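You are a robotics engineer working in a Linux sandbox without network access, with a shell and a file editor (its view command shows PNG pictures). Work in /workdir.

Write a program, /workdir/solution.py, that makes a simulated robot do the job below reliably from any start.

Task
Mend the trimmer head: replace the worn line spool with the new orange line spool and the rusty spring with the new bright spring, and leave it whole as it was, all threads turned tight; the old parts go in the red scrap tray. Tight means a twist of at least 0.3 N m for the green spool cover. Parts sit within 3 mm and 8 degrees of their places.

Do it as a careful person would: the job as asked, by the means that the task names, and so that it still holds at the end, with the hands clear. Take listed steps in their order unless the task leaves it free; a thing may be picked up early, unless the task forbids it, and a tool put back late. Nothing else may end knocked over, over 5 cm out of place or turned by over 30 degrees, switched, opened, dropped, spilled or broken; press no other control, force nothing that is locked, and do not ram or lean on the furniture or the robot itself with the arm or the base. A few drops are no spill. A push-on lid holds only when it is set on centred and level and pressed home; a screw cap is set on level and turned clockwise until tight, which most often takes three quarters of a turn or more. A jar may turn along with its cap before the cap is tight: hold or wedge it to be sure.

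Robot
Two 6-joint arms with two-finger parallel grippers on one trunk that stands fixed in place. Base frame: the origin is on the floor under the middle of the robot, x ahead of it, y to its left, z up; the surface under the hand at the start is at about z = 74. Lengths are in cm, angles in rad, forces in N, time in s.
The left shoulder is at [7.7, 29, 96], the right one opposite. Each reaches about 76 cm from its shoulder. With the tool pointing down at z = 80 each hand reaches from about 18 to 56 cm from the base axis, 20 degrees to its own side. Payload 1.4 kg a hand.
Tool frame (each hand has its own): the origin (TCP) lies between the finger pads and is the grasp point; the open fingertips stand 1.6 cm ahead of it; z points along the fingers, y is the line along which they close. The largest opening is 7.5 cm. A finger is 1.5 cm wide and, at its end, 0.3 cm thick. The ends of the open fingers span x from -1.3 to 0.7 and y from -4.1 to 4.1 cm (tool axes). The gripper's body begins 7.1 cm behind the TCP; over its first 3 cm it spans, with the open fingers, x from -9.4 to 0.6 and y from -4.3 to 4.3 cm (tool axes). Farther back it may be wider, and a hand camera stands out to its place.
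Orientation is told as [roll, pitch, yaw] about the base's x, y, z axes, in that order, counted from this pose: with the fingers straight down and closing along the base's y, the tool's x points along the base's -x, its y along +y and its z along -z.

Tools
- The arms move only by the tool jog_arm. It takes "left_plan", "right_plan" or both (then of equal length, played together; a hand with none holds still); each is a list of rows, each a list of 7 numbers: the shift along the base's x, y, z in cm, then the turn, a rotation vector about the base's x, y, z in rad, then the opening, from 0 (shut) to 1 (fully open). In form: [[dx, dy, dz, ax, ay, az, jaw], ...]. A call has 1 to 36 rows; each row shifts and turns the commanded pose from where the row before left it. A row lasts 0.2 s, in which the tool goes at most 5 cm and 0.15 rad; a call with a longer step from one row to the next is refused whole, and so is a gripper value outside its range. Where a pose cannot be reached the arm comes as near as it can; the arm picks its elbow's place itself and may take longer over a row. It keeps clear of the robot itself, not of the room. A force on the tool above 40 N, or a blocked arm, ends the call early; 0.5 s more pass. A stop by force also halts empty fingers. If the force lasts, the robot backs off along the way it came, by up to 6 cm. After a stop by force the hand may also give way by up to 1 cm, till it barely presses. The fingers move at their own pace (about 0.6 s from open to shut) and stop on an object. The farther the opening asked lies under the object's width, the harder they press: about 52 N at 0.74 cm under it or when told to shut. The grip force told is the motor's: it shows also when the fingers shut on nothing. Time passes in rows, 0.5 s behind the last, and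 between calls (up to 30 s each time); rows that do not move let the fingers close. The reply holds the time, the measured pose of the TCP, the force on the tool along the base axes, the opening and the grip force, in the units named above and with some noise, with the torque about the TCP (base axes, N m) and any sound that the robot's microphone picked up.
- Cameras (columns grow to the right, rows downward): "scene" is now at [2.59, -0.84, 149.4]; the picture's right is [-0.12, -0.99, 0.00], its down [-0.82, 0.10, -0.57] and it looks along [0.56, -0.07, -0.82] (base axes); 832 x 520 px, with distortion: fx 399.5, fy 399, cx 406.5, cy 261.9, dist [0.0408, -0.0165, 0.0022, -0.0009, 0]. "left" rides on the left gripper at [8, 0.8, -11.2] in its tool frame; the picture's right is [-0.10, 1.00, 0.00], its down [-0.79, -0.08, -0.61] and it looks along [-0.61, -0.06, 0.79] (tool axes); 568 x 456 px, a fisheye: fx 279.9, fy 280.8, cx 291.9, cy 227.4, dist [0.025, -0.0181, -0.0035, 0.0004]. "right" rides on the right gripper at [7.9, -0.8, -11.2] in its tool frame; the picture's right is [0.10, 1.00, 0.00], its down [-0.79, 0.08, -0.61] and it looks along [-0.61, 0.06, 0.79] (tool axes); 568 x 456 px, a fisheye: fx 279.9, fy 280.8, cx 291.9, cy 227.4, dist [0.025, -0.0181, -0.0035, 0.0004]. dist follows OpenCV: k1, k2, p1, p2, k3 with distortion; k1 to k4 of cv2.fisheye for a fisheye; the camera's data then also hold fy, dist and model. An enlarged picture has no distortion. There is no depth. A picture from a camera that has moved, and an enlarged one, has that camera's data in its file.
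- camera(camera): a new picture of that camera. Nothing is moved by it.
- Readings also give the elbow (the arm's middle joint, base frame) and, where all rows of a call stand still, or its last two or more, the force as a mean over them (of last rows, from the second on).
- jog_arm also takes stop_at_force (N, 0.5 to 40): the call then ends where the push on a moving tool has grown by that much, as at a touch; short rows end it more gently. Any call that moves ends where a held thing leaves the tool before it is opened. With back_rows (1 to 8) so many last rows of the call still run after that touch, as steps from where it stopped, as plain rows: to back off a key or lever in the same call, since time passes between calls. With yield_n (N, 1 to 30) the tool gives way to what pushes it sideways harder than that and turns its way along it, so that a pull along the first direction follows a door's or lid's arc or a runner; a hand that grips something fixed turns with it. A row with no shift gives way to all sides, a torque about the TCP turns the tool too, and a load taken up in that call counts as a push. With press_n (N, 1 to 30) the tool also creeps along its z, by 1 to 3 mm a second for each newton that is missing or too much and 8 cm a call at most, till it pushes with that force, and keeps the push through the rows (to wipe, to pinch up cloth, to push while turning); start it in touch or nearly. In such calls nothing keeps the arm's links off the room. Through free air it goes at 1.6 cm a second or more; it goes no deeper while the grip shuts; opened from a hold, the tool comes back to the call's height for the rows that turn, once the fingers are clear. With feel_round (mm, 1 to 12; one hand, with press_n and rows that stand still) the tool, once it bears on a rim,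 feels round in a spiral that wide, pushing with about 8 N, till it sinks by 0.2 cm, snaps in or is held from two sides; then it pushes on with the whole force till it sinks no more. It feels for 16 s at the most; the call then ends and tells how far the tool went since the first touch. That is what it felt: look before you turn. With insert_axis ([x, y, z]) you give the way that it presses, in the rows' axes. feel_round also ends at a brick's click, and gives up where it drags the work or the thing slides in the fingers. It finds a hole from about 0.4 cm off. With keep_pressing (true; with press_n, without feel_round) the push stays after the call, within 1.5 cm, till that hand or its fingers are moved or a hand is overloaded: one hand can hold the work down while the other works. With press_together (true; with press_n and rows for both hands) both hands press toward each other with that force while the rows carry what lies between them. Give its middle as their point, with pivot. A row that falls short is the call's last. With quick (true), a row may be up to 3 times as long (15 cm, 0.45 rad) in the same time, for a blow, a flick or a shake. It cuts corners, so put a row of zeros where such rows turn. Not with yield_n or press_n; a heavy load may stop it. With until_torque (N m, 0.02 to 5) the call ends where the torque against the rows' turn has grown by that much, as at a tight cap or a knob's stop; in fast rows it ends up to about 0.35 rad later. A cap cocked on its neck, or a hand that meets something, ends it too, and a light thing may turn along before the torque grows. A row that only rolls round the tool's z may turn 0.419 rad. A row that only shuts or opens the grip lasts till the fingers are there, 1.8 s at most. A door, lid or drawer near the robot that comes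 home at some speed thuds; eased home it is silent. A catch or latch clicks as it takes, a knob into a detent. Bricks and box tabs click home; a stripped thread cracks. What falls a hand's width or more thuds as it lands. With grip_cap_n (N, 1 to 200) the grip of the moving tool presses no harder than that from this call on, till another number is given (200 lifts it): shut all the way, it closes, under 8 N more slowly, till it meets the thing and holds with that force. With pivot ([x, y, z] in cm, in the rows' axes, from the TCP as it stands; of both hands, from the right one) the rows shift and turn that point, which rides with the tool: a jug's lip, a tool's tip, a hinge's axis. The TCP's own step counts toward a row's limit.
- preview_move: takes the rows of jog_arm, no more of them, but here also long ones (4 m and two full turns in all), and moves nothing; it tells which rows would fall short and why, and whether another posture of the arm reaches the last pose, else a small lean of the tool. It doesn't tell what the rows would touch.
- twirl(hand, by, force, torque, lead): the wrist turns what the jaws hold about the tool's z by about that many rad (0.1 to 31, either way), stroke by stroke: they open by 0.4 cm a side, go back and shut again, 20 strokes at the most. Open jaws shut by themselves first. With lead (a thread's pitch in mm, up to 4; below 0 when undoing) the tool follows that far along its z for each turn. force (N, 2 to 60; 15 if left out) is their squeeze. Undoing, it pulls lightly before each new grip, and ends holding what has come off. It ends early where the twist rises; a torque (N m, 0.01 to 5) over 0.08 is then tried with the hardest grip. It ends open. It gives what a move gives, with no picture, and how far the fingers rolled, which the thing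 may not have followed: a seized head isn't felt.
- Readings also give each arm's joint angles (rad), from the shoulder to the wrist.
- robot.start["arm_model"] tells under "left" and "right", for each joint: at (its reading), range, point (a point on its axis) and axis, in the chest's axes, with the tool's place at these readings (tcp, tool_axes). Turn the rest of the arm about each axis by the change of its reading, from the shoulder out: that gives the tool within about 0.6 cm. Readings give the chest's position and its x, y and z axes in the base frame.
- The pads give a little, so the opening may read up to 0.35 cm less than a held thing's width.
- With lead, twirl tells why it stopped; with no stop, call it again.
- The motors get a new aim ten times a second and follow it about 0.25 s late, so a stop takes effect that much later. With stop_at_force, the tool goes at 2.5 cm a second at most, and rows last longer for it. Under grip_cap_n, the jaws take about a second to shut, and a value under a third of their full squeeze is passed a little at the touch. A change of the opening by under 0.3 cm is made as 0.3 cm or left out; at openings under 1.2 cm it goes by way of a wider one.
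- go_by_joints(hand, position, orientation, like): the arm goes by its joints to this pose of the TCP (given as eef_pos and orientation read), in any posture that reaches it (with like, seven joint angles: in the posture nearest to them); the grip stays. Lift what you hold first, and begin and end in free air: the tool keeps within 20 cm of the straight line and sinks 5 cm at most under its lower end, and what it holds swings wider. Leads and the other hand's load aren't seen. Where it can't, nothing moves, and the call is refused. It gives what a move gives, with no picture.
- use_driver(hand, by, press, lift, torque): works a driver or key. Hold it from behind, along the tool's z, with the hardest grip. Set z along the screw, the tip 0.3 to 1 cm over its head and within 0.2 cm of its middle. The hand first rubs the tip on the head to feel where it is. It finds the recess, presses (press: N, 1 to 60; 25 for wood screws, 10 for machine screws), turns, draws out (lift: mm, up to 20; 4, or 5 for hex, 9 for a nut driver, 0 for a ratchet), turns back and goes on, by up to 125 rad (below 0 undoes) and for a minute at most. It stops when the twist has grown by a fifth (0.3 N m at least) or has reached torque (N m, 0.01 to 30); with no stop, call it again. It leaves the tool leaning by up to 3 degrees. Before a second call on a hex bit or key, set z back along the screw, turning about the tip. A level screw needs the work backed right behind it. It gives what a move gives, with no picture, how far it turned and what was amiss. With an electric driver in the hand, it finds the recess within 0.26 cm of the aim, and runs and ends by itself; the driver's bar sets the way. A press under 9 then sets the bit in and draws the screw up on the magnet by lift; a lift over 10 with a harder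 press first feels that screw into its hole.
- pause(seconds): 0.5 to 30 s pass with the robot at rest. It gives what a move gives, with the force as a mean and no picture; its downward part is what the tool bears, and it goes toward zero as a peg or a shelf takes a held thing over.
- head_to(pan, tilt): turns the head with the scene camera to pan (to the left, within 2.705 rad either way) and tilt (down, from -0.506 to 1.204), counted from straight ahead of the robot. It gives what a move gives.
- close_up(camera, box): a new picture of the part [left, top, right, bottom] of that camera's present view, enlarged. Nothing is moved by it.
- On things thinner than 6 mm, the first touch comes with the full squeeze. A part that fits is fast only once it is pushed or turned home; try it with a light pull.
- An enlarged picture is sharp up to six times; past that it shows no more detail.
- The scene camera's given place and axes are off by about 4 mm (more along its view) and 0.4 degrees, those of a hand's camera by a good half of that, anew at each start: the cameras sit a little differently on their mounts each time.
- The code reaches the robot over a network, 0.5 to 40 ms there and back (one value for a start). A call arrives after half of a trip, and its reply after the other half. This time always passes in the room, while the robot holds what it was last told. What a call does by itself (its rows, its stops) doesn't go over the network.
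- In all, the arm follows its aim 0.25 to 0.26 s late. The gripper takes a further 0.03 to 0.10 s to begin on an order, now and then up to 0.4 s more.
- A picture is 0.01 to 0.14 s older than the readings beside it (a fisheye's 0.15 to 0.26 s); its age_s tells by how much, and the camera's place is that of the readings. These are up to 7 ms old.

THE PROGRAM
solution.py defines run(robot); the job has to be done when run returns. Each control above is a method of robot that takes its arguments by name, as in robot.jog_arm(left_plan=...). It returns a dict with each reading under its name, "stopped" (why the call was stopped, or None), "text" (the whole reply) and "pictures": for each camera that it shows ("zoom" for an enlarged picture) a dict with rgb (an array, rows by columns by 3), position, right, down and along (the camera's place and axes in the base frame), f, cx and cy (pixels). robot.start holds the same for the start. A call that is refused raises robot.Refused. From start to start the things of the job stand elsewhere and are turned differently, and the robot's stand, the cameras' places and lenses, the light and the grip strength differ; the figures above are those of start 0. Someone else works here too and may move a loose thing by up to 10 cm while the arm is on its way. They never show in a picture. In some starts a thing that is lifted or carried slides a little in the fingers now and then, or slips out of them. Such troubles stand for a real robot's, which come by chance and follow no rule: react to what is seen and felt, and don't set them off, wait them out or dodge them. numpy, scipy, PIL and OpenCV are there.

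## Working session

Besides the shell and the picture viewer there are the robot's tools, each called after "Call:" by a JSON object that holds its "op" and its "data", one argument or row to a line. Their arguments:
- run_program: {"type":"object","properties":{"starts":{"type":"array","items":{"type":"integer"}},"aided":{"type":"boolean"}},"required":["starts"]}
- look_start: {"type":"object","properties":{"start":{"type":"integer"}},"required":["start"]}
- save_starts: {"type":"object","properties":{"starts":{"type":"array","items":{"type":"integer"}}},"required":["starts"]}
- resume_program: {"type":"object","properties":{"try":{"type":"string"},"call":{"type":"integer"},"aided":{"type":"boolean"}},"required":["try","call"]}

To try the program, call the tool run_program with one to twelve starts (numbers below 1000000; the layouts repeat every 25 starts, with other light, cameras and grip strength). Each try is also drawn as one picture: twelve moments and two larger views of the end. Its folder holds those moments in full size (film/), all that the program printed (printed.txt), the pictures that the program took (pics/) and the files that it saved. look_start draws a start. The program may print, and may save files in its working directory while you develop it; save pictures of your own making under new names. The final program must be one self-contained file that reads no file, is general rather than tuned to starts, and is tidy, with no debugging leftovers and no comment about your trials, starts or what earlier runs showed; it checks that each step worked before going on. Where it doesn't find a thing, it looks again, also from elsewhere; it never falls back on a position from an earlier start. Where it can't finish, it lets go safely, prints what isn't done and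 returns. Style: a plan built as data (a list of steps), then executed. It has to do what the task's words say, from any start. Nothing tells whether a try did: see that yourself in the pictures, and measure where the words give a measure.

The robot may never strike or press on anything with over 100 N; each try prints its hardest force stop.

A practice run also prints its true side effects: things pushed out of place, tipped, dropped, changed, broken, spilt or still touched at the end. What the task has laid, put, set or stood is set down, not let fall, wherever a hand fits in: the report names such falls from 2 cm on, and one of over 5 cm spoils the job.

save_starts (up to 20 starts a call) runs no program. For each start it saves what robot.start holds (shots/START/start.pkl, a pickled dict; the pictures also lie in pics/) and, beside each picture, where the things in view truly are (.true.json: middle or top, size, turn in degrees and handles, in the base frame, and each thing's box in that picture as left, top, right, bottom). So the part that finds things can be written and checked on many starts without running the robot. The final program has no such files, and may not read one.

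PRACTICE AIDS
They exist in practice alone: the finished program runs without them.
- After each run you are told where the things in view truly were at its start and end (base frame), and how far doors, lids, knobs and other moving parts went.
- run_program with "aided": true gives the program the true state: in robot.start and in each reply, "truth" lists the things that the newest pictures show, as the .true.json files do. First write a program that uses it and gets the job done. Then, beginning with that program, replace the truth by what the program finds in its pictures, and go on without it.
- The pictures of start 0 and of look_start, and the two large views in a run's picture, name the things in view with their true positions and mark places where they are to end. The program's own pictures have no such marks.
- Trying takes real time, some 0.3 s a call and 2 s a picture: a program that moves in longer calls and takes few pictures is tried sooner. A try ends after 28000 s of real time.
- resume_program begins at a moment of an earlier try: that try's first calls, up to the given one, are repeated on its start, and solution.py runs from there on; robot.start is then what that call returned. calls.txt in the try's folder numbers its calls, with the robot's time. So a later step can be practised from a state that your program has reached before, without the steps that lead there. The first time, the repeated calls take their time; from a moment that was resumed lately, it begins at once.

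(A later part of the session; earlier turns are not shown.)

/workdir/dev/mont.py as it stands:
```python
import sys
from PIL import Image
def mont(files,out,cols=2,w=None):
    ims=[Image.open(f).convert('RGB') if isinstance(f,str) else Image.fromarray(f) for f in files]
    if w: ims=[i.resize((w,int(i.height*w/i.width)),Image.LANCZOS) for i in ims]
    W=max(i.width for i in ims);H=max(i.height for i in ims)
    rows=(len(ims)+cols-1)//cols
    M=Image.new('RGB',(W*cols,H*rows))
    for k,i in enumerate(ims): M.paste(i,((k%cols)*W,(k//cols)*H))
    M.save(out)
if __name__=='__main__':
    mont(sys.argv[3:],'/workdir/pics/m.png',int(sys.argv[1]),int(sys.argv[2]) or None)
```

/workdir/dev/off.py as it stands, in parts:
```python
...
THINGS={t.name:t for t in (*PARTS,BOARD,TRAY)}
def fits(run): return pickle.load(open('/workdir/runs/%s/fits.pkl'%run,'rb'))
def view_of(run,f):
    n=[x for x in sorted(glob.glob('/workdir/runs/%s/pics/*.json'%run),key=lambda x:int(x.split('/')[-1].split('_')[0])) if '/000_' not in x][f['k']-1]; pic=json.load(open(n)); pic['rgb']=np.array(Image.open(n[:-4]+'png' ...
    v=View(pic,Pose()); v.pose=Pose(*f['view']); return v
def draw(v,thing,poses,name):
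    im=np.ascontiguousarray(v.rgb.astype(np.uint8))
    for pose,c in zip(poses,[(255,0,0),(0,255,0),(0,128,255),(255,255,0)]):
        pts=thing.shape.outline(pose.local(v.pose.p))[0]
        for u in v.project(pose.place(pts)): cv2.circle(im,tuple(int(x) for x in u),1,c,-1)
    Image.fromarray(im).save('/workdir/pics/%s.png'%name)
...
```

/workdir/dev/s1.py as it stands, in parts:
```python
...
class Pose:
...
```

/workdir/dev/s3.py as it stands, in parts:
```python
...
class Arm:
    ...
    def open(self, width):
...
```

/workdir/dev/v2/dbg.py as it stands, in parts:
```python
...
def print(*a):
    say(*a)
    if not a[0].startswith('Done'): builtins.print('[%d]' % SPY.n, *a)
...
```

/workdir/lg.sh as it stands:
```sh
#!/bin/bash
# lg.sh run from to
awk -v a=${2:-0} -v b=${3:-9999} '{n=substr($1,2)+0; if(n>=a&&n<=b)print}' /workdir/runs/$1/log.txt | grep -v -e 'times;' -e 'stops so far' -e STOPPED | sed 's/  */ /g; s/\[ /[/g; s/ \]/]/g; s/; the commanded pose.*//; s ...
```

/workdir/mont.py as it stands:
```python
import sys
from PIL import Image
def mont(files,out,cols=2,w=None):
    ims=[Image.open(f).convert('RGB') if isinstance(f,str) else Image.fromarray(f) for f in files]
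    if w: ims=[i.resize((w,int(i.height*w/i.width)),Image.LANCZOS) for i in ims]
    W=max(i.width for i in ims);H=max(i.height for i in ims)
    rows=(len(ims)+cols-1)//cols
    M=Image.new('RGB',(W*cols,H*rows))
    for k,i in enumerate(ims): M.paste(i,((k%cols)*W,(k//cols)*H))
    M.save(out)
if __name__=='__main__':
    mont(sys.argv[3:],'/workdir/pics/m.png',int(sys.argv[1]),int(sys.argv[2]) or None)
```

View /workdir/pics/m.png

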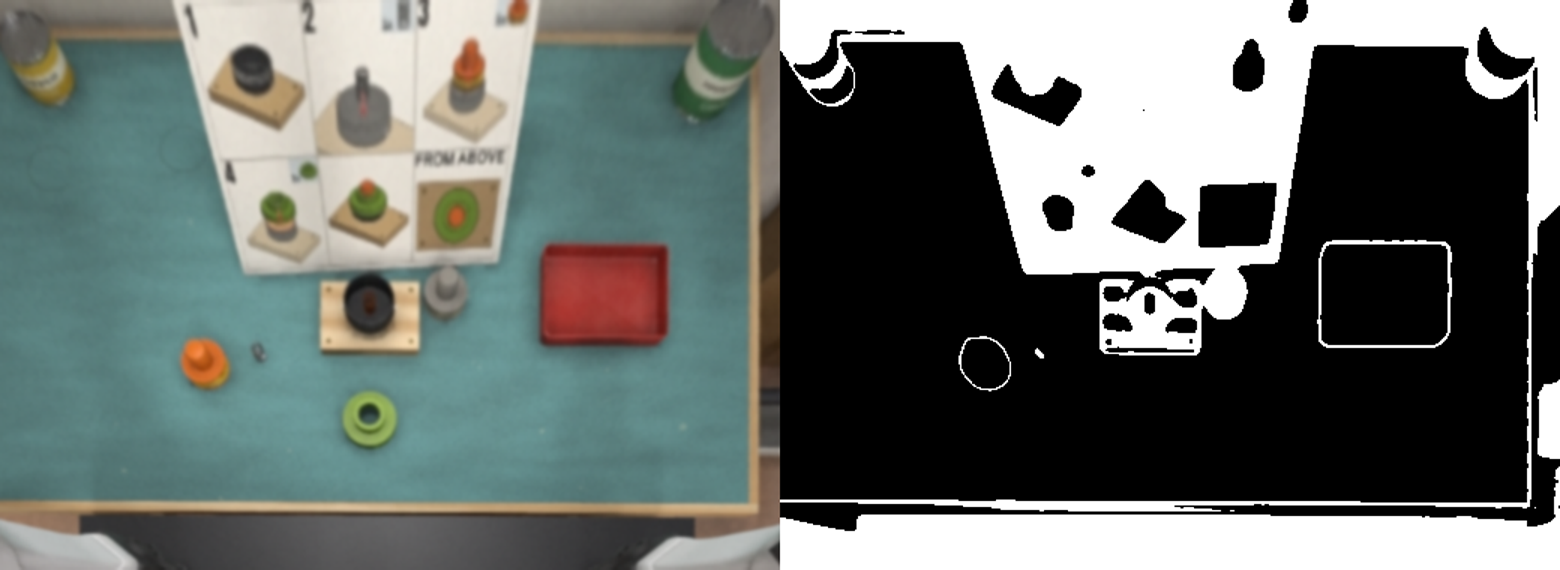

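```bash
cd /workdir; f() { ./lg.sh $1 $2 $3 | grep -v -e ' S ' -e EXTRA -e 'SEEN scrap' -e 'SEEN orange' -e 'SEEN bright' -e twists| cut -c1-140; echo; }; f 031_start4 131 175; f 031_start6 230 249 | grep -v 'SEEN spool' | head -8;  f 031_start14 178 295 | grep -v -e 'SEEN spool' -e 'm0.[01]'; cat > dev/t16.py <<'E'
exec(open('off.py').read())
names=[]
for a in sys.argv[1:]:
    run,n,th=a.split(':'); F=[f for f in fits(run) if f['n']>=int(n) and th in f['thing']]; f=max([f for f in F if f['k']==F[0]['k']],key=lambda f:f['match'])
    v=view_of(run,f); draw(v,THINGS[f['thing']],[Pose(*f['fit']),Pose(*F[0]['guess'])],'c%d'%len(names)); names.append('pics/c%d.png'%len(names)); print(a,f['n'],'%.2f'%f['match'])
import os; os.system('cd /workdir; python3 mont.py 4 380 '+' '.join(names))
E
```

```text
[139 231s] SEEN spool cover [54.3 12.24 80.62] 59 ([54.4, 12.5, 80.4], -93.0, 59)
[140 231s] SEEN spool cover [54.38 12.25 80.51] 59 ([54.4, 12.5, 80.4], -93.0, 59)
[143 231s] LEG spool cover mat left lean 80.0 open 7.5 [53.03 12.47 79.68] 59 [35.13 7.13 77.54] 90 z [0.35 -0.06 -0.93] [0.47 -0.23 -0.85]
[148 255s] fit#26 H board m0.65 [51.67 13. 74.14] d [0.15 -0. -0.05] ax [-0.5 -0.3] 
[150 256s] fit#27 H spool cover m0.67 [54.94 12.47 79.72] d [0.56 0.22 -0.79] ax [48.5 -7.8] ([54.4, 12.5, 80.4], -93.0, 59)
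[153 260s] fit#28 H board m0.65 [51.49 12.97 74.1] d [-0.04 -0.04 -0.09] ax [0.1 -0.1] 
[155 261s] fit#29 H spool cover m0.56 [55. 12.45 79.69] d [0.06 -0.01 -0.03] ax [48.5 -7.9] ([54.4, 12.5, 80.4], -93.0, 59)
[161 268s] settle [-0.14 -0.23 -0.1] 0.5 -> [-0.09 -0.05 -0.25] 0.2 in 5
[162 270s] grip [55.64 12.19 80.65] 5.03 ([54.5, 12.6, 80.4], -93.0, 60)
[168 287s] fit#30 H spool cover m0.99 [33.44 6.25 81.78] d [-0.26 0. 0.28] ax [-40.7 -40.4] ([32.2, 5.8, 82.3], 136.0, 89)
[168 287s] hold [-0.24 0.01 2.67] lean 79.9 5.03
[173 292s] settle [-0.23 0.37 -0.43] 1.1 -> [0.02 0.01 -0.04] 0.1 in 2
[173 292s] slide from [34.02 6.02 78.7] ([32.8, 5.6, 79.2], 136.0, 89) w 5.03
[174 295s] slid, short by [0.6 -0.25 0.86] [34.6 5.76 77.84] ([33.6, 5.5, 78.4], 135.0, 91) w 5.03
[174 295s] release [34.6 5.76 77.84] ([33.6, 5.5, 78.4], 135.0, 91) w 5.03

[239 391s] SEEN rusty spring [50.29 -7.65 77.91] 88 ([49.6, -8.4, 78.8], -68.0, 51)
[243 391s] LEG rusty spring tray right lean -80.0 open 2.8 [51.44 -6.86 77.97] 92 [53.53 -48.87 75.06] 90 z [0.32 -0.09 -0.94] [0.17 0. -0.9
[247 411s] fit#51 H board m0.78 [51.17 -5.85 74.53] d [-0.15 0.32 -0.08] ax [-0.3 -0.1] 
[249 412s] fit#52 H rusty spring m0.00 [49.7 -7.72 78.77] d [-0.67 0.02 1.03] ax [-43.5 -36.1] ([49.6, -8.4, 78.8], -68.0, 51)
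[249 412s] fit#52 H rusty spring m0.00 [49.9 -7.59 78.69] d [-1.96 0.13 0.95] ax [-44.3 -35.1] ([49.6, -8.4, 78.8], -68.0, 51)
[249 412s] fit#52 H rusty spring m0.00 [49.87 -7.6 78.44] d [-1.27 -1.13 0.67] ax [-43. -36.9] ([49.6, -8.4, 78.8], -68.0, 51)
[249 412s] fit#52 H rusty spring m0.00 [49.6 -7.53 78.67] d [-0.06 -1.06 0.98] ax [-42.2 -37.1] ([49.6, -8.4, 78.8], -68.0, 51)
[249 412s] fit#52 H rusty spring m0.00 [49.7 -7.73 78.74] d [0.83 0.02 0.99] ax [-43.6 -36.1] ([49.6, -8.4, 78.8], -68.0, 51)
[190 318s] SEEN worn spool [58.74 -41.86 76.05] 127 ([57.1, -40.6, 76.7], -121.0, 122)
[194 318s] LEG worn spool tray right lean -90.0 open 4.3 [60.83 -42.87 77.78] 127 [57.11 -52.57 78.24] 90 z [0.54 -0.26 -0.8] [-0. -0.5 -0.8
[199 346s] fit#43 H worn spool m0.23 [58.75 -41.34 76.5] d [0.03 0.49 0.4] ax [-41.8 20.6] ([57.8, -40.8, 76.9], -127.0, 113)
[199 346s] fit#43 H worn spool m0.23 [59.82 -42.01 76.11] d [-0.43 -0.18 0.05] ax [-41.2 20.5] ([57.8, -40.8, 76.9], -127.0, 113)
[199 346s] fit#43 H worn spool m0.24 [58.75 -41.33 76.49] d [-0.7 -0.8 0.38] ax [-42.1 20.6] ([57.8, -40.8, 76.9], -127.0, 113)
[199 346s] fit#43 H worn spool m0.28 [57.93 -40.71 76.96] d [-0.05 -0.24 0.82] ax [-41.7 21.9] ([57.8, -40.8, 76.9], -127.0, 113)
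[203 352s] Trouble in "put the worn spool in the scrap tray": the right hand does not see the worn spool where it was
[211 364s] SEEN worn spool [59.98 -42.81 76.07] 119 ([58.6, -41.7, 76.7], -114.0, 120)
[215 364s] LEG worn spool tray right lean -80.0 open 4.3 [62.49 -42.68 77.49] 119 [57.21 -52.58 78.24] 90 z [0.63 0.03 -0.77] [0.17 -0.25 -0
[220 381s] fit#51 H worn spool m0.20 [59.65 -42.04 76.59] d [-0.33 0.76 0.51] ax [-49.9 -2.4] ([59.3, -41.7, 76.7], -116.0, 121)
[220 381s] fit#51 H worn spool m0.21 [60.85 -41.78 76.31] d [-0.6 1.02 0.19] ax [-50.4 -2.3] ([59.3, -41.7, 76.7], -116.0, 121)
[220 381s] fit#51 H worn spool m0.20 [60.53 -41.81 76.38] d [-0.18 -0.26 0.26] ax [-50.3 -3.3] ([59.3, -41.7, 76.7], -116.0, 121)
[220 381s] fit#51 H worn spool m0.20 [59.63 -42.03 76.59] d [0.41 -0.5 0.49] ax [-50.1 -2.9] ([59.3, -41.7, 76.7], -116.0, 121)
[220 381s] Trouble in "put the worn spool in the scrap tray": the right hand does not see the worn spool where it was
[228 393s] SEEN worn spool [60.27 -42.51 76.54] 120 ([59.3, -41.7, 76.7], -116.0, 121)
[232 393s] LEG worn spool tray right lean -80.0 open 4.3 [62.78 -42.37 77.98] 120 [57.19 -52.5 78.24] 90 z [0.64 -0.22 -0.74] [0.17 -0.25 -0
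[237 410s] fit#58 H worn spool m0.26 [60.57 -42.01 76.59] d [0.31 0.47 0.02] ax [-49.9 -2.2] ([60.3, -41.8, 76.7], -114.0, 120)
[241 415s] Trouble in "put the worn spool in the scrap tray": the right hand does not see the worn spool where it was
[263 464s] SEEN worn spool [62.84 -43.14 77.13] 122 ([62.3, -42.6, 76.7], -166.0, 120)
[270 471s] LEG worn spool tray right lean 80.0 open 4.3 [64.51 -41.35 78.66] 122 [56.48 -50.61 78.12] 90 z [0.46 0.49 -0.74] [0.47 -0.23 -0.
[275 483s] fit#77 H worn spool m0.67 [62.91 -42.03 77.22] d [0.23 0.98 0.06] ax [-36.3 -32.9] ([62.3, -42.6, 76.7], -166.0, 120)
[279 487s] fit#78 H worn spool m0.67 [62.97 -41.8 77.2] d [-0.05 0.35 -0.03] ax [-34.2 -35.2] ([62.3, -42.4, 76.7], -162.0, 120)
[292 501s] settle [0.65 -0.17 1.47] 2.3 -> [0.44 0.05 0.81] 2.2 in 12
[293 502s] grip [62.32 -43.2 77.59] 2.98 ([63.4, -42.4, 76.9], -160.0, 129)
[294 504s] STOP stopped in row 8 (right hand): the held thing left the tool, the comma 7.5 0.4 {'bright s': ([36.0, 5.4, 75.4], 0), 'orange 
[294 504s] Trouble in "put the worn spool in the scrap tray": the right arm's move ended early: stopped in row 8 (right hand): the held thin
```

```bash
cd /workdir/dev; timeout 100 python3 t16.py 031_start6:239:rusty 031_start6:249:rusty 031_start14:199:worn 031_start14:275:worn 031_start4:139:cover 031_start4:150:cover 031_start3:160:cover 031_start9:316:bright
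```

```text
031_start6:239:rusty 239 0.30
031_start6:249:rusty 249 0.00
031_start14:199:worn 199 0.28
031_start14:275:worn 275 0.67
031_start4:139:cover 139 0.64
031_start4:150:cover 150 0.67
031_start3:160:cover 163 0.99
031_start9:316:bright 325 0.43
```

View /workdir/pics/m.png

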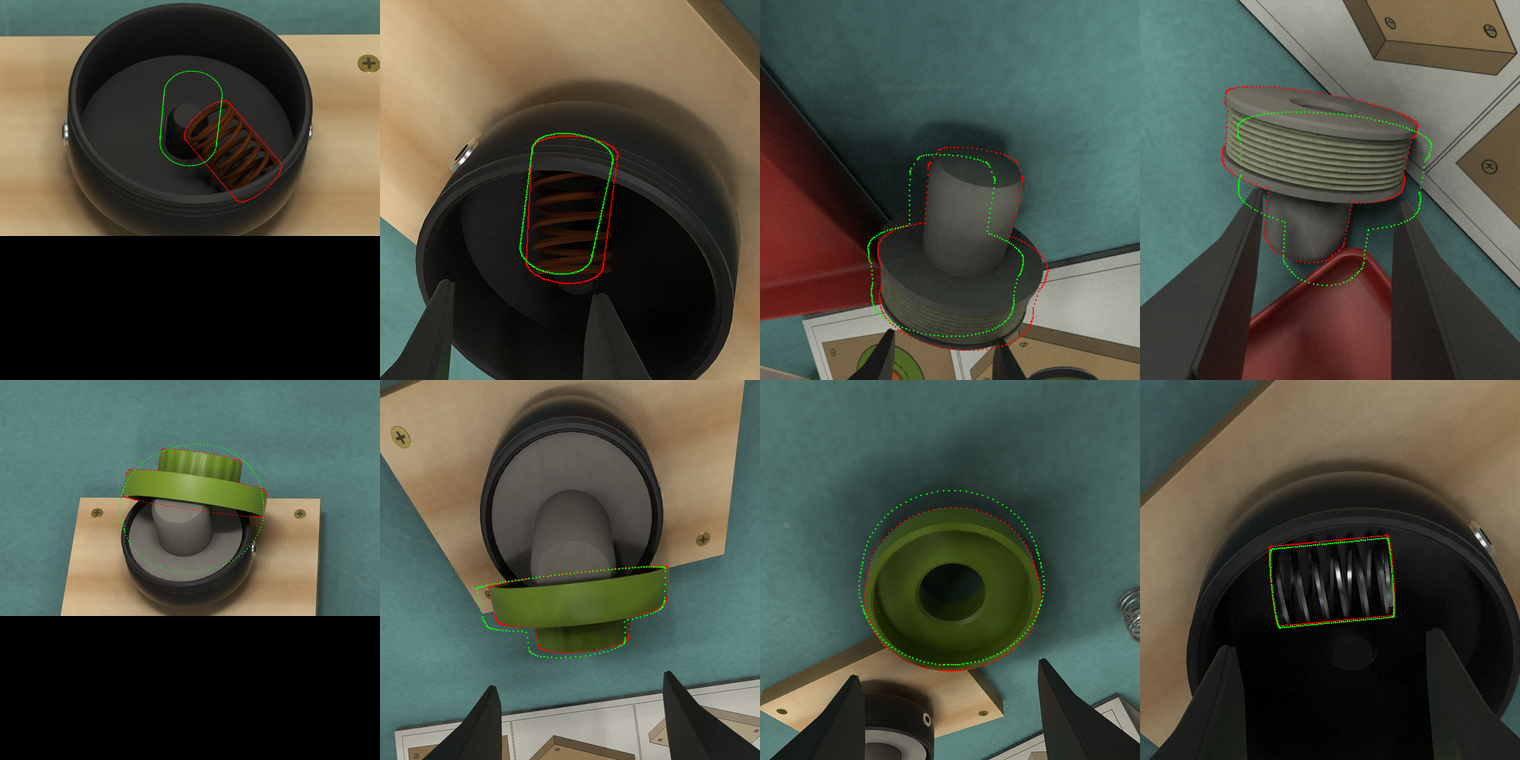

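```bash
cd /workdir/dev && ls && wc -l s1.py s2.py s3.py s4.py s5.py && cat s1.py s2.py
```

```text
an2.py
arm.py
base.py
dbg.py
dv.py
e1.py
e2.py
e3.py
e4.py
e5.py
e6.py
e7.py
e8.py
e9.py
helix.py
inj.py
keep.py
kin.py
lay.py
md.sh
mi.sh
mk.sh
model.py
mont.py
mv.py
off.py
plot.py
reach.py
s1.py
s2.py
s3.py
s4.py
s5.py
sc.py
sub.py
t1.py
t10.py
t11.py
t12.py
t13.py
t14.py
t15.py
t16.py
t17.py
t18.py
t19.py
t2.py
t20.py
t3.py
t4.py
t5.py
t6.py
t7.py
t8.py
t9.py
v1
v2
vis.py
x.py
  102 s1.py
  430 s2.py
  205 s3.py
  221 s4.py
  457 s5.py
 1415 total
"""Mends the trimmer head: cover off, old spool and spring to the scrap tray, new ones in, cover on tight.

Lengths are in cm, angles in rad. A thing's pose is that of the middle of its foot, with z along its axis.
Things are found by fitting their shapes to pictures. The head's board is the landmark on which each hand
corrects its readings before close work. The plan stands at the end of the file.
"""
from contextlib import suppress
from dataclasses import dataclass, replace
from functools import partial
from itertools import islice, product
from typing import Callable

import cv2
import numpy as np
from scipy.ndimage import gaussian_filter1d
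from scipy.spatial.transform import Rotation

DEG = np.pi / 180
UP = np.array([0.0, 0.0, 1.0])
FINGERS_DOWN = np.diag([-1.0, 1.0, -1.0])


class Trouble(Exception):
    """What is seen or felt is not what the step needs."""


class OutOfView(Trouble):
    pass


# ---------------------------------------------------------------- geometry

def unit(v):
    return v / (np.linalg.norm(v, axis=-1, keepdims=True) + 1e-12)


def rotation(vector):
    return Rotation.from_rotvec(vector).as_matrix()


def rotation_vector(matrix):
    return Rotation.from_matrix(matrix).as_rotvec()


def radial(angle):
    return np.stack([np.cos(angle), np.sin(angle), np.zeros_like(angle)], axis=-1)


def circle(count):
    return radial(np.linspace(0, 2 * np.pi, count, endpoint=False))


def apart(a, b):
    """The distance as seen from above."""
    return np.linalg.norm((a - b)[..., :2], axis=-1)


class Pose:
    def __init__(self, p=(0, 0, 0), R=np.eye(3)):
        self.p, self.R = np.array(p, float), R

    def __matmul__(self, other):
        return Pose(self.p + self.R @ other.p, self.R @ other.R)

    def inverse(self):
        return Pose(-self.p @ self.R, self.R.T)

    def place(self, points):
        return self.p + np.asarray(points) @ self.R.T

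    def local(self, points):
        return (points - self.p) @ self.R

    def raised(self, by):
        return Pose(self.p + by * UP, self.R)

    def spun(self, angle):
        return Pose(self.p, self.R @ rotation(angle * UP))

    def aligned(self, other):
        """This pose, brought to the other's place and axis by the smallest turn."""
        normal = np.cross(self.R[:, 2], other.R[:, 2])
        angle = np.arctan2(np.linalg.norm(normal), self.R[:, 2] @ other.R[:, 2])
        return Pose(other.p, rotation(angle * unit(normal)) @ self.R)

    def way_to(self, other):
        return other.p - self.p, rotation_vector(other.R @ self.R.T)

    def line_to(self, other, shares):
        shift, turn = self.way_to(other)
        return [Pose(self.p + k * shift, rotation(k * turn) @ self.R) for k in shares]

    @property
    def tilt(self):
        return np.arccos(np.clip(self.R[2, 2], -1, 1))


def tool_axes(yaw, lean):
    """The fingers point down, leaning toward the direction yaw."""
    return rotation(yaw * UP) @ rotation([0, -lean, 0]) @ FINGERS_DOWN


# ---------------------------------------------------------------- cameras and colours

class View:
    """A picture with its camera's model; frame carries the camera's given pose into the frame worked in."""

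    def __init__(self, picture, frame):
        axes = np.column_stack([picture['right'], picture['down'], picture['along']])
        self.pose = frame @ Pose(picture['position'], rotation(rotation_vector(axes)))
        self.rgb = np.asarray(picture['rgb'], np.float32)
        self.size = np.array(self.rgb.shape[1::-1])
        self.focal = np.array([picture['f'], picture.get('fy', picture['f'])])
        self.middle = np.array([picture['cx'], picture['cy']])
        self.fisheye = picture.get('model') == 'fisheye'
        self.dist = picture.get('dist', np.zeros(5))

    def project(self, points):
        x, y, z = np.moveaxis(self.pose.local(points), -1, 0)
        k = self.dist
        if self.fisheye:
            r = np.hypot(x, y) + 1e-9
            t = np.minimum(np.arctan2(r, z), 1.5)
            s = t * (1 + k[0] * t**2 + k[1] * t**4 + k[2] * t**6 + k[3] * t**8) / r
            u, v = x * s, y * s
        else:
            a, b = x / np.maximum(z, 0.1), y / np.maximum(z, 0.1)
            r = np.minimum(a * a + b * b, 2.5)
            s = 1 + k[0] * r + k[1] * r**2 + k[4] * r**3
            u = a * s + 2 * k[2] * a * b + k[3] * (r + 2 * a * a)
            v = b * s + 2 * k[3] * a * b + k[2] * (r + 2 * b * b)
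        return np.stack([u, v], axis=-1) * self.focal + self.middle

    def sample(self, points, image=None):
        """What the picture shows at a grid of points; zero outside of it."""
        pixels = self.project(points).astype(np.float32)
        return cv2.remap(self.rgb if image is None else image, pixels, None, cv2.INTER_LINEAR)

    def at_level(self, point, z):
        """The point at height z on the same line of sight."""
        ray = point - self.pose.p
        return self.pose.p + ray * (z - self.pose.p[2]) / ray[2]

    def scale(self, point):
        """Pixels to the centimetre at the point."""
        return self.focal[0] / np.linalg.norm(point - self.pose.p)


class Camera:
    """The scene camera, or the one that rides on the given arm."""

    def __init__(self, robot, name, arm=None):
        self.robot, self.name, self.arm = robot, name, arm
        self.lens = None

    def carrier(self):
        """The pose of what carries the camera, at rest: as read and as corrected."""
        if self.arm is None:
            return Pose(), Pose()
        self.arm.rest()
        return self.arm.read, self.arm.pose

    def picture(self):
        read, pose = self.carrier()
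        picture = self.robot.camera(camera=self.name)['pictures'][self.name]
        self.lens = View(picture, read.inverse())
        return View(picture, pose @ read.inverse())

    def close_up(self, point, radius):
        if self.lens is None:
            self.picture()
        read, pose = self.carrier()
        point = pose.local(point)
        half = self.lens.focal[0] * np.arctan2(radius, np.linalg.norm(point - self.lens.pose.p))
        box = np.clip(self.lens.project(point) + [[-half], [half]], 0, self.lens.size).astype(int)
        if np.min(box[1] - box[0]) < half:
            raise OutOfView(f'the place is out of view of the {self.name} camera')
        picture = self.robot.close_up(camera=self.name, box=box.ravel().tolist())['pictures']['zoom']
        return View(picture, pose @ read.inverse())


def ramp(x, none, full):
    return np.clip((x - none) / (full - none), 0, 1)


def tint(rgb):
    """The log ratios red to green and green to blue, which shade leaves alone."""
    red, green, blue = np.moveaxis(np.log(rgb + 6.0), -1, 0)
    return red - green, green - blue


def is_mat(rgb):
    rg, gb = tint(rgb)
    return ramp(rg, -0.08, -0.2) * ramp(gb, 0.35, 0.2)


def is_wood(rgb):
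    rg, gb = tint(rgb)
    return ramp(rg, 0.0, 0.08) * ramp(rg, 0.55, 0.4) * ramp(gb, 0.05, 0.12) * ramp(gb, 0.9, 0.7)


def is_green(rgb):
    rg, gb = tint(rgb)
    return ramp(rg, 0.02, -0.08) * ramp(gb, 0.35, 0.6)


def is_orange(rgb):
    rg, gb = tint(rgb)
    return ramp(rg + gb, 0.75, 1.0) * ramp(rg, 0.02, 0.12) * ramp(gb - 0.35 * rg, 0.0, 0.15)


def is_red(rgb):
    rg, gb = tint(rgb)
    return ramp(rg, 0.4, 0.6) * ramp(gb - 0.35 * rg, 0.1, -0.02)


def is_grey(rgb):
    rg, gb = tint(rgb)
    return ramp(rg, -0.16, -0.08) * ramp(rg + gb, 0.45, 0.3) * ramp(rgb.mean(axis=-1), 25, 45)


def is_rust(rgb):
    rg, gb = tint(rgb)
    return ramp(rg, 0.2, 0.35) * ramp(gb, 0.2, 0.35)


def is_steel(rgb):
    return 1 - is_rust(rgb)


# ---------------------------------------------------------------- shapes and how they are fitted

def edge_offsets(view, pixels, normals, reach, border):
    """How far along each normal an edge lies whose two colours suit border, and how clear it is."""
    gap = 4
    steps = np.arange(-reach - gap, reach + gap + 1)
    grid = pixels[:, None] + normals[:, None] * steps[:, None]
    beside = (normals[:, ::-1] * [1, -1])[:, None]
    strips = np.mean([cv2.remap(view.rgb, (grid + k * beside).astype(np.float32), None, cv2.INTER_LINEAR)
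                      for k in range(-2, 3)], axis=0)
    slope = np.linalg.norm(gaussian_filter1d(strips, 1.0, axis=1, order=1), axis=2)[:, gap:-gap]
    strips = gaussian_filter1d(strips, 1.0, axis=1)
    seen = np.all((grid > 2) & (grid < view.size - 3), axis=2)
    fits = border(strips[:, :-2 * gap], strips[:, 2 * gap:]) * seen[:, :-2 * gap] * seen[:, 2 * gap:]
    peak = np.zeros(slope.shape, bool)
    peak[:, 1:-1] = (slope[:, 1:-1] >= slope[:, :-2]) & (slope[:, 1:-1] > slope[:, 2:])
    rows = np.arange(len(pixels))
    best = np.clip((peak * fits * np.sqrt(slope)).argmax(axis=1), 1, 2 * reach - 1)
    before, at, after = (slope[rows, best + k] for k in (-1, 0, 1))
    fraction = np.clip(0.5 * (before - after) / np.minimum(before - 2 * at + after, -1e-6), -0.5, 0.5)
    return best - reach + fraction, peak[rows, best] * ramp(fits[rows, best], 0.2, 0.6) * ramp(at, 1.5, 5)


class Solid:
    """A shape that is fitted by its outline. The match is the share of the outline that is seen."""

    LEAST_MATCH, GOOD_MATCH = 0.25, 0.65
    RAY = 0.08 * np.sinh(np.linspace(-5.5, 5.5, 121))

    def outline(self, eye):
        """The points where the sight from eye grazes the shape, and the outward directions there."""
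        points, tangents = self.edges(eye)
        sight = unit(points - eye)
        across = unit(np.cross(sight, tangents))
        rays = points[:, None] + sight[:, None] * self.RAY[:, None]
        one, other = (self.holds(rays + k * across[:, None]).any(axis=1) for k in (0.015, -0.015))
        return points[one != other], np.where(one[:, None], -across, across)[one != other]

    def fit(self, view, colour, guess, slack, tilt):
        """The pose, within about slack and tilt of the guess, that best explains the picture; and its match."""
        pose = guess
        prior = 1 / np.square([slack, slack, slack, tilt, tilt, self.SPIN_SLACK])
        widest = np.clip(self.SEARCH * slack * view.scale(guess.p), 20, 220)
        for reach in np.r_[widest, widest, np.geomspace(widest, 4, 8)].round().astype(int):
            points, outward = self.outline(pose.local(view.pose.p))
            pixels = view.project(pose.place(points))
            normals = unit(view.project(pose.place(points + 0.01 * outward)) - pixels)
            offset, clear = edge_offsets(view, pixels, normals, reach, partial(self.border, colour))
            edge = pixels + normals * offset[:, None]
            for scatter in (reach, reach / 3, reach / 6):
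                placed = pose.place(points)
                pixels = view.project(placed)
                miss = np.sum((edge - pixels) * normals, axis=1)
                by_shift = 100 * np.column_stack([np.sum((view.project(placed + 0.01 * e) - pixels) * normals, axis=1)
                                                  for e in np.eye(3)])
                slopes = np.hstack([by_shift, np.cross(placed - pose.p, by_shift)])
                weighted = slopes.T * clear / ((1 + (miss / scatter) ** 2) * min(3 * scatter, 20)) ** 2
                step = np.linalg.solve(weighted @ slopes + np.diag(prior),
                                       weighted @ miss - prior * np.concatenate(guess.way_to(pose)))
                pose = Pose(pose.p + step[:3], rotation(step[3:]) @ pose.R)
            if np.linalg.norm(pose.p - guess.p) > 5 * slack:
                return guess, 0.0
        return pose, np.mean((clear > 0.3) & (np.abs(miss - slopes @ step) < 2))


class Lathe(Solid):
    """A solid of revolution; the profile lists radius and height from the foot up."""

    SEARCH, SPIN_SLACK, STRAY = 2, 0.001, 1.3
    FALLEN = [rotation(tilt * DEG * axis) for tilt, count in ((0, 1), (20, 6), (45, 8), (90, 12)) for axis in circle(count)]

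    def __init__(self, *profile):
        self.r, self.z = np.array(profile, float).T
        self.z += 1e-6 * np.arange(len(profile))
        self.radius, self.height = self.r.max(), self.z[-1]
        self.footprint = np.full(2, 2 * self.radius)
        self.skin = np.vstack([r * circle(12) + z * UP for r, z in zip([0.5 * self.r[0], *self.r], [0, *self.z])])

    @staticmethod
    def border(colour, inner, outer):
        darker = ramp((outer.sum(axis=-1) + 20) / (inner.sum(axis=-1) + 20), 0.6, 0.45)
        return colour(inner) * np.maximum(1 - colour(outer), darker * is_grey(inner))

    def holds(self, points, margin=0.0):
        x, y, z = np.moveaxis(points, -1, 0)
        within = np.hypot(x, y) < np.interp(z - margin, self.z, self.r) + margin
        return within & (z > self.z[0] - margin) & (z < self.height + margin)

    def edges(self, eye):
        points, tangents = [], []
        for r, z in zip(self.r, self.z):
            ring = circle(int(120 * r / self.radius))
            points.append(r * ring + z * UP)
            tangents.append(np.cross(UP, ring))
        for r0, z0, r1, z1 in zip(self.r, self.z, self.r[1:], self.z[1:]):
            cosine = (r0 + (r1 - r0) * (eye[2] - z0) / (z1 - z0)) / (np.hypot(*eye[:2]) + 1e-9)
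            count = max(1, int(19 * np.hypot(r1 - r0, z1 - z0) / self.radius))
            for side in (-1, 1) if abs(cosine) < 1 else ():
                out = radial(np.arctan2(eye[1], eye[0]) + side * np.arccos(cosine))
                along = (r1 - r0) * out + (z1 - z0) * UP
                points.append(r0 * out + z0 * UP + along * (np.arange(count)[:, None] + 0.5) / count)
                tangents.append(np.tile(along, (count, 1)))
        return np.vstack(points), np.vstack(tangents)


class Block(Solid):
    """A box that stands on the mat, longest along its y."""

    SEARCH, SPIN_SLACK = 5, 0.08
    FALLEN = []

    def __init__(self, depth, length, height, floor=0.0):
        self.low, self.high = np.array([-depth / 2, -length / 2, floor]), np.array([depth / 2, length / 2, height])
        self.radius, self.height = np.hypot(depth, length) / 2, height
        self.footprint = np.array([depth, length])

    @staticmethod
    def border(colour, inner, outer):
        return colour(inner) * is_mat(outer)

    def holds(self, points, margin=0.0):
        return np.maximum(self.low - points, points - self.high).max(axis=-1) < margin

    def edges(self, eye):
        points, tangents = [], []
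        for k, one, other in product(range(3), (self.low, self.high), (self.low, self.high)):
            along = np.arange(self.low[k] + 0.3, self.high[k] - 0.29, 0.25)
            points.append(np.roll(np.column_stack([along, 0 * along + other[k - 2], 0 * along + one[k - 1]]), k, 1))
            tangents.append(np.tile(np.eye(3)[k], (len(along), 1)))
        return np.vstack(points), np.vstack(tangents)


def edge_field(rgb):
    """Each pixel's edge direction as a doubled angle, with a length that saturates with the contrast."""
    soft = cv2.GaussianBlur(np.sqrt(rgb), (0, 0), 0.8)
    gx, gy = cv2.Sobel(soft, -1, 1, 0) / 8, cv2.Sobel(soft, -1, 0, 1) / 8
    xx, yy, xy = (gx * gx).sum(axis=2), (gy * gy).sum(axis=2), (gx * gy).sum(axis=2)
    size = np.sqrt(xx + yy) + 1e-6
    return np.dstack([xx - yy, 2 * xy]) / (size * (size + 0.4))[..., None]


class Coil(Lathe):
    """A right-handed spring with closed ends. The match is how well the picture's edges run along its wire."""

    LEAST_MATCH, GOOD_MATCH, STRAY = 0.2, 0.33, 0.8
    FALLEN = [rotation(np.pi / 2 * axis) for axis in circle(12)[:6]]
    STAGES = (  # blur, poses kept, variations of each, rounds, stride along the wire
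        (0.08, 200, 6, 4, 4), (0.035, 160, 9, 8, 4), (0.022, 40, 18, 10, 2), (0.014, 8, 36, 10, 1), (0.008, 2, 60, 14, 1))

    def __init__(self, radius, height, wire, pitch, turns):
        super().__init__((radius, 0), (radius, height))
        turn = np.linspace(-turns / 2, turns / 2, 30 * turns)
        end = height / 2 - 1.25 * wire
        self.line = (radius - wire) * radial(2 * np.pi * turn) + np.clip(pitch * turn, -end, end)[:, None] * UP
        self.tangent = unit(np.gradient(self.line, axis=0))
        self.wire, self.pitch = wire, pitch

    def apparent_size(self, view, centres, turns):
        rays = centres - view.pose.p
        end_on = np.abs(np.sum(unit(rays) * turns[..., 2], axis=-1))
        area = np.pi * self.radius**2 * end_on + 2 * self.radius * self.height * np.sqrt(1 - end_on**2)
        return np.sqrt(area) / np.linalg.norm(rays, axis=-1)

    def matches(self, view, field, centres, turns, stride):
        to_camera = (view.pose.R.T @ turns).transpose(0, 2, 1)
        points = self.line[::stride] @ to_camera + view.pose.local(centres)[:, None]
        tangents = self.tangent[::stride] @ to_camera
        flat = points[..., :2] / points[..., 2:]
        normals = unit((tangents[..., :2] - flat * tangents[..., 2:])[..., ::-1] * [1, -1])
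        nx, ny = np.moveaxis(normals, -1, 0)
        sides = [(flat + k * normals / points[..., 2:]) * view.focal + view.middle for k in (-self.wire, self.wire)]
        found = sum(cv2.remap(field, pixels.astype(np.float32), None, cv2.INTER_LINEAR) for pixels in sides)
        return np.mean(found[..., 0] * (nx * nx - ny * ny) / 2 + found[..., 1] * nx * ny, axis=1)

    def fit(self, view, colour, guess, slack, tilt):
        """A search from coarse to fine that keeps the best of many trial poses. It needs an enlarged picture."""
        noise = np.random.default_rng(0).normal
        centre = guess.place(self.height / 2 * UP)
        sight, field = unit(centre - view.pose.p), edge_field(view.rgb)

        def varied(centres, turns, count, across, along, tip, spin, screw):
            centres, turns = np.repeat(centres, count, 0), np.repeat(turns, count, 0)
            n = len(centres)
            shift = noise(size=(n, 3)) * across
            shift += (noise(size=n) * along - shift @ sight)[:, None] * sight
            screwed = noise(size=(n, 1)) * screw * (np.arange(n)[:, None] % 3 == 0)
            spun = noise(size=(n, 1)) * spin + 2 * np.pi * screwed
            return (centres + shift + screwed * self.pitch * turns[:, :, 2],
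                    turns @ rotation(noise(size=(n, 3)) * [tip, tip, 0]) @ rotation(spun * UP))

        def rated(centres, turns, soft, stride):
            sunk = (centres - centre) @ sight / slack
            tipped = np.linalg.norm(turns[:, :, 2] - guess.R[:, 2], axis=1) / tilt
            size = self.apparent_size(view, centres, turns) / self.apparent_size(view, centre, guess.R)
            return size * self.matches(view, soft, centres, turns, stride) - 0.004 * sunk**2 - 0.01 * tipped**2

        centres, turns = varied(centre[None], guess.R[None], 5000, slack, slack / 2, tilt / 2, 10, 0)
        for blur, keep, count, rounds, stride in self.STAGES:
            soft = cv2.GaussianBlur(field, (0, 0), max(0.5, blur * view.scale(centre)))
            score = rated(centres, turns, soft, stride)
            best = np.argsort(-score)[:keep]
            centres, turns, score = centres[best], turns[best], score[best]
            for size in (blur + 0.005) * np.geomspace(1, 0.4, rounds):
                new_centres, new_turns = varied(centres, turns, count, 0.6 * size, 5 * size, 0.4 * size, 5 * size, 0.8)
                new_score = rated(new_centres, new_turns, soft, stride)
                top = new_score.reshape(keep, count).argmax(axis=1) + np.arange(keep) * count
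                better = new_score[top] > score
                top = top[better]
                centres[better], turns[better], score[better] = new_centres[top], new_turns[top], new_score[top]
        middle = Pose(centres[score.argmax()], turns[score.argmax()])
        coloured = np.mean(colour(view.sample(middle.place(self.line)[None]))) > 0.5
        return middle @ Pose(-self.height / 2 * UP), score.max() * coloured


# ---------------------------------------------------------------- the things of the job

TABLE_HEIGHT = 74.0             # roughly; it is measured on the board
COVER_HOME = 4.6                # height of the cover's foot over the table when it is screwed down
PINCH, TIP_PINCH = 0.6, 1.05    # how far ahead of the TCP the fingers pinch: as a rule, and close to the ground


@dataclass(frozen=True, eq=False)
class Thing:
    name: str
    shape: Solid
    colour: Callable

    def middle(self, pose):
        return pose.place(self.shape.height / 2 * UP)

    def around(self, middle, axes):
        return Pose(middle, axes) @ Pose(-self.shape.height / 2 * UP)

    def fit(self, view, guess, slack=0.8, tilt=0.07):
        """Its pose near the guess, or None where the picture does not show it there."""
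        pose, match = self.shape.fit(view, self.colour, guess, slack, tilt)
        return pose if match >= self.shape.LEAST_MATCH else None


@dataclass(frozen=True, eq=False)
class Part(Thing):
    grip_height: float      # of the point over the foot that the fingers pinch
    grip_width: float
    opening: float          # of the fingers round it
    squeeze: float          # N
    entry: float            # height of the foot over the table where the part meets the head
    seat: float             # and where it rests in it

    def grip(self, lean, pinch=PINCH):
        """By its sides, with the fingers leaning by so many degrees from its axis."""
        tool = Pose(self.grip_height * UP, tool_axes(0, lean * DEG)) @ Pose(-pinch * UP)
        return Grip(self, tool, self.grip_width, self.opening)

    def awkward_grips(self):
        """For a part that is far off, hemmed in or has fallen over."""
        leans = sorted([*range(-90, 20, 10), *range(20, 65, 3), 70, 80, 90], key=lambda lean: abs(lean - 20))
        if self.shape is not SPRING:
            return [self.grip(lean) for lean in leans]
        middle, length = Pose(self.middle(Pose())), self.shape.height
        by_ends = [middle @ Pose(R=rotation([side * np.pi / 2, 0, 0])) @ Pose(-TIP_PINCH * UP) for side in (-1, 1)]
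        return [self.grip(lean, TIP_PINCH) for lean in leans] + [Grip(self, tool, length, 4.6) for tool in by_ends]

    def alike(self, pose):
        """The poses that come to the same: a lying spring may be stood on either end."""
        if self.shape is SPRING and pose.tilt > 45 * DEG:
            return [pose, pose @ Pose(self.shape.height * UP, rotation([np.pi, 0, 0]))]
        return [pose]

    def resting(self, point, axes):
        """Its pose when it rests over the point with these axes."""
        turned = Pose(R=axes)
        return Pose(point - self.middle(turned) * [1, 1, 0] - turned.place(self.shape.skin)[:, 2].min() * UP, axes)


@dataclass(frozen=True)
class Grip:
    part: Part
    tool: Pose              # in the part's frame
    width: float
    opening: float

    def narrowed(self):
        return replace(self, opening=self.width + 1)


SPOOL = Lathe((3.5, 0), (3.5, 0.29), (3.4, 0.29), (3.4, 2.05), (3.5, 2.05), (3.5, 2.34),
              (1.69, 2.34), (1.69, 5.31), (1.365, 5.78))
SPRING = Coil(radius=0.947, height=2.8, wire=0.08, pitch=0.472, turns=7)
CAP = Lathe((4.4, 0), (4.4, 1.38), (4.32, 1.6), (2.5, 1.6), (2.5, 3.2))
HOUSING, CUP, POST = Lathe((4.1, 1.8), (4.1, 5.85)), Lathe((3.7, 3.2), (3.7, 20)), Lathe((0.7, 3.2), (0.7, 5.0))
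TRAY_HOLLOW = Block(14.4, 19.4, 20, floor=0.4)

BOARD = Thing('board of the head', Block(11, 16, 1.8), is_wood)
TRAY = Thing('scrap tray', Block(15, 20, 3), is_red)
COVER = Part('spool cover', CAP, is_green, 2.75, 5.0, 7.5, 40, 7.9, 5.2)
OLD_SPOOL = Part('worn spool', SPOOL, is_grey, 4.45, 3.3, 6.0, 30, 6.0, 3.2)
NEW_SPOOL = Part('orange spool', SPOOL, is_orange, 4.45, 3.3, 6.0, 30, 6.0, 3.2)
OLD_SPRING = Part('rusty spring', SPRING, is_rust, 1.75, 1.8, 3.6, 30, 5.1, 3.2)
NEW_SPRING = Part('bright spring', SPRING, is_steel, 1.75, 1.8, 3.6, 30, 5.1, 3.2)
PARTS = (COVER, OLD_SPOOL, NEW_SPOOL, OLD_SPRING, NEW_SPRING)
```

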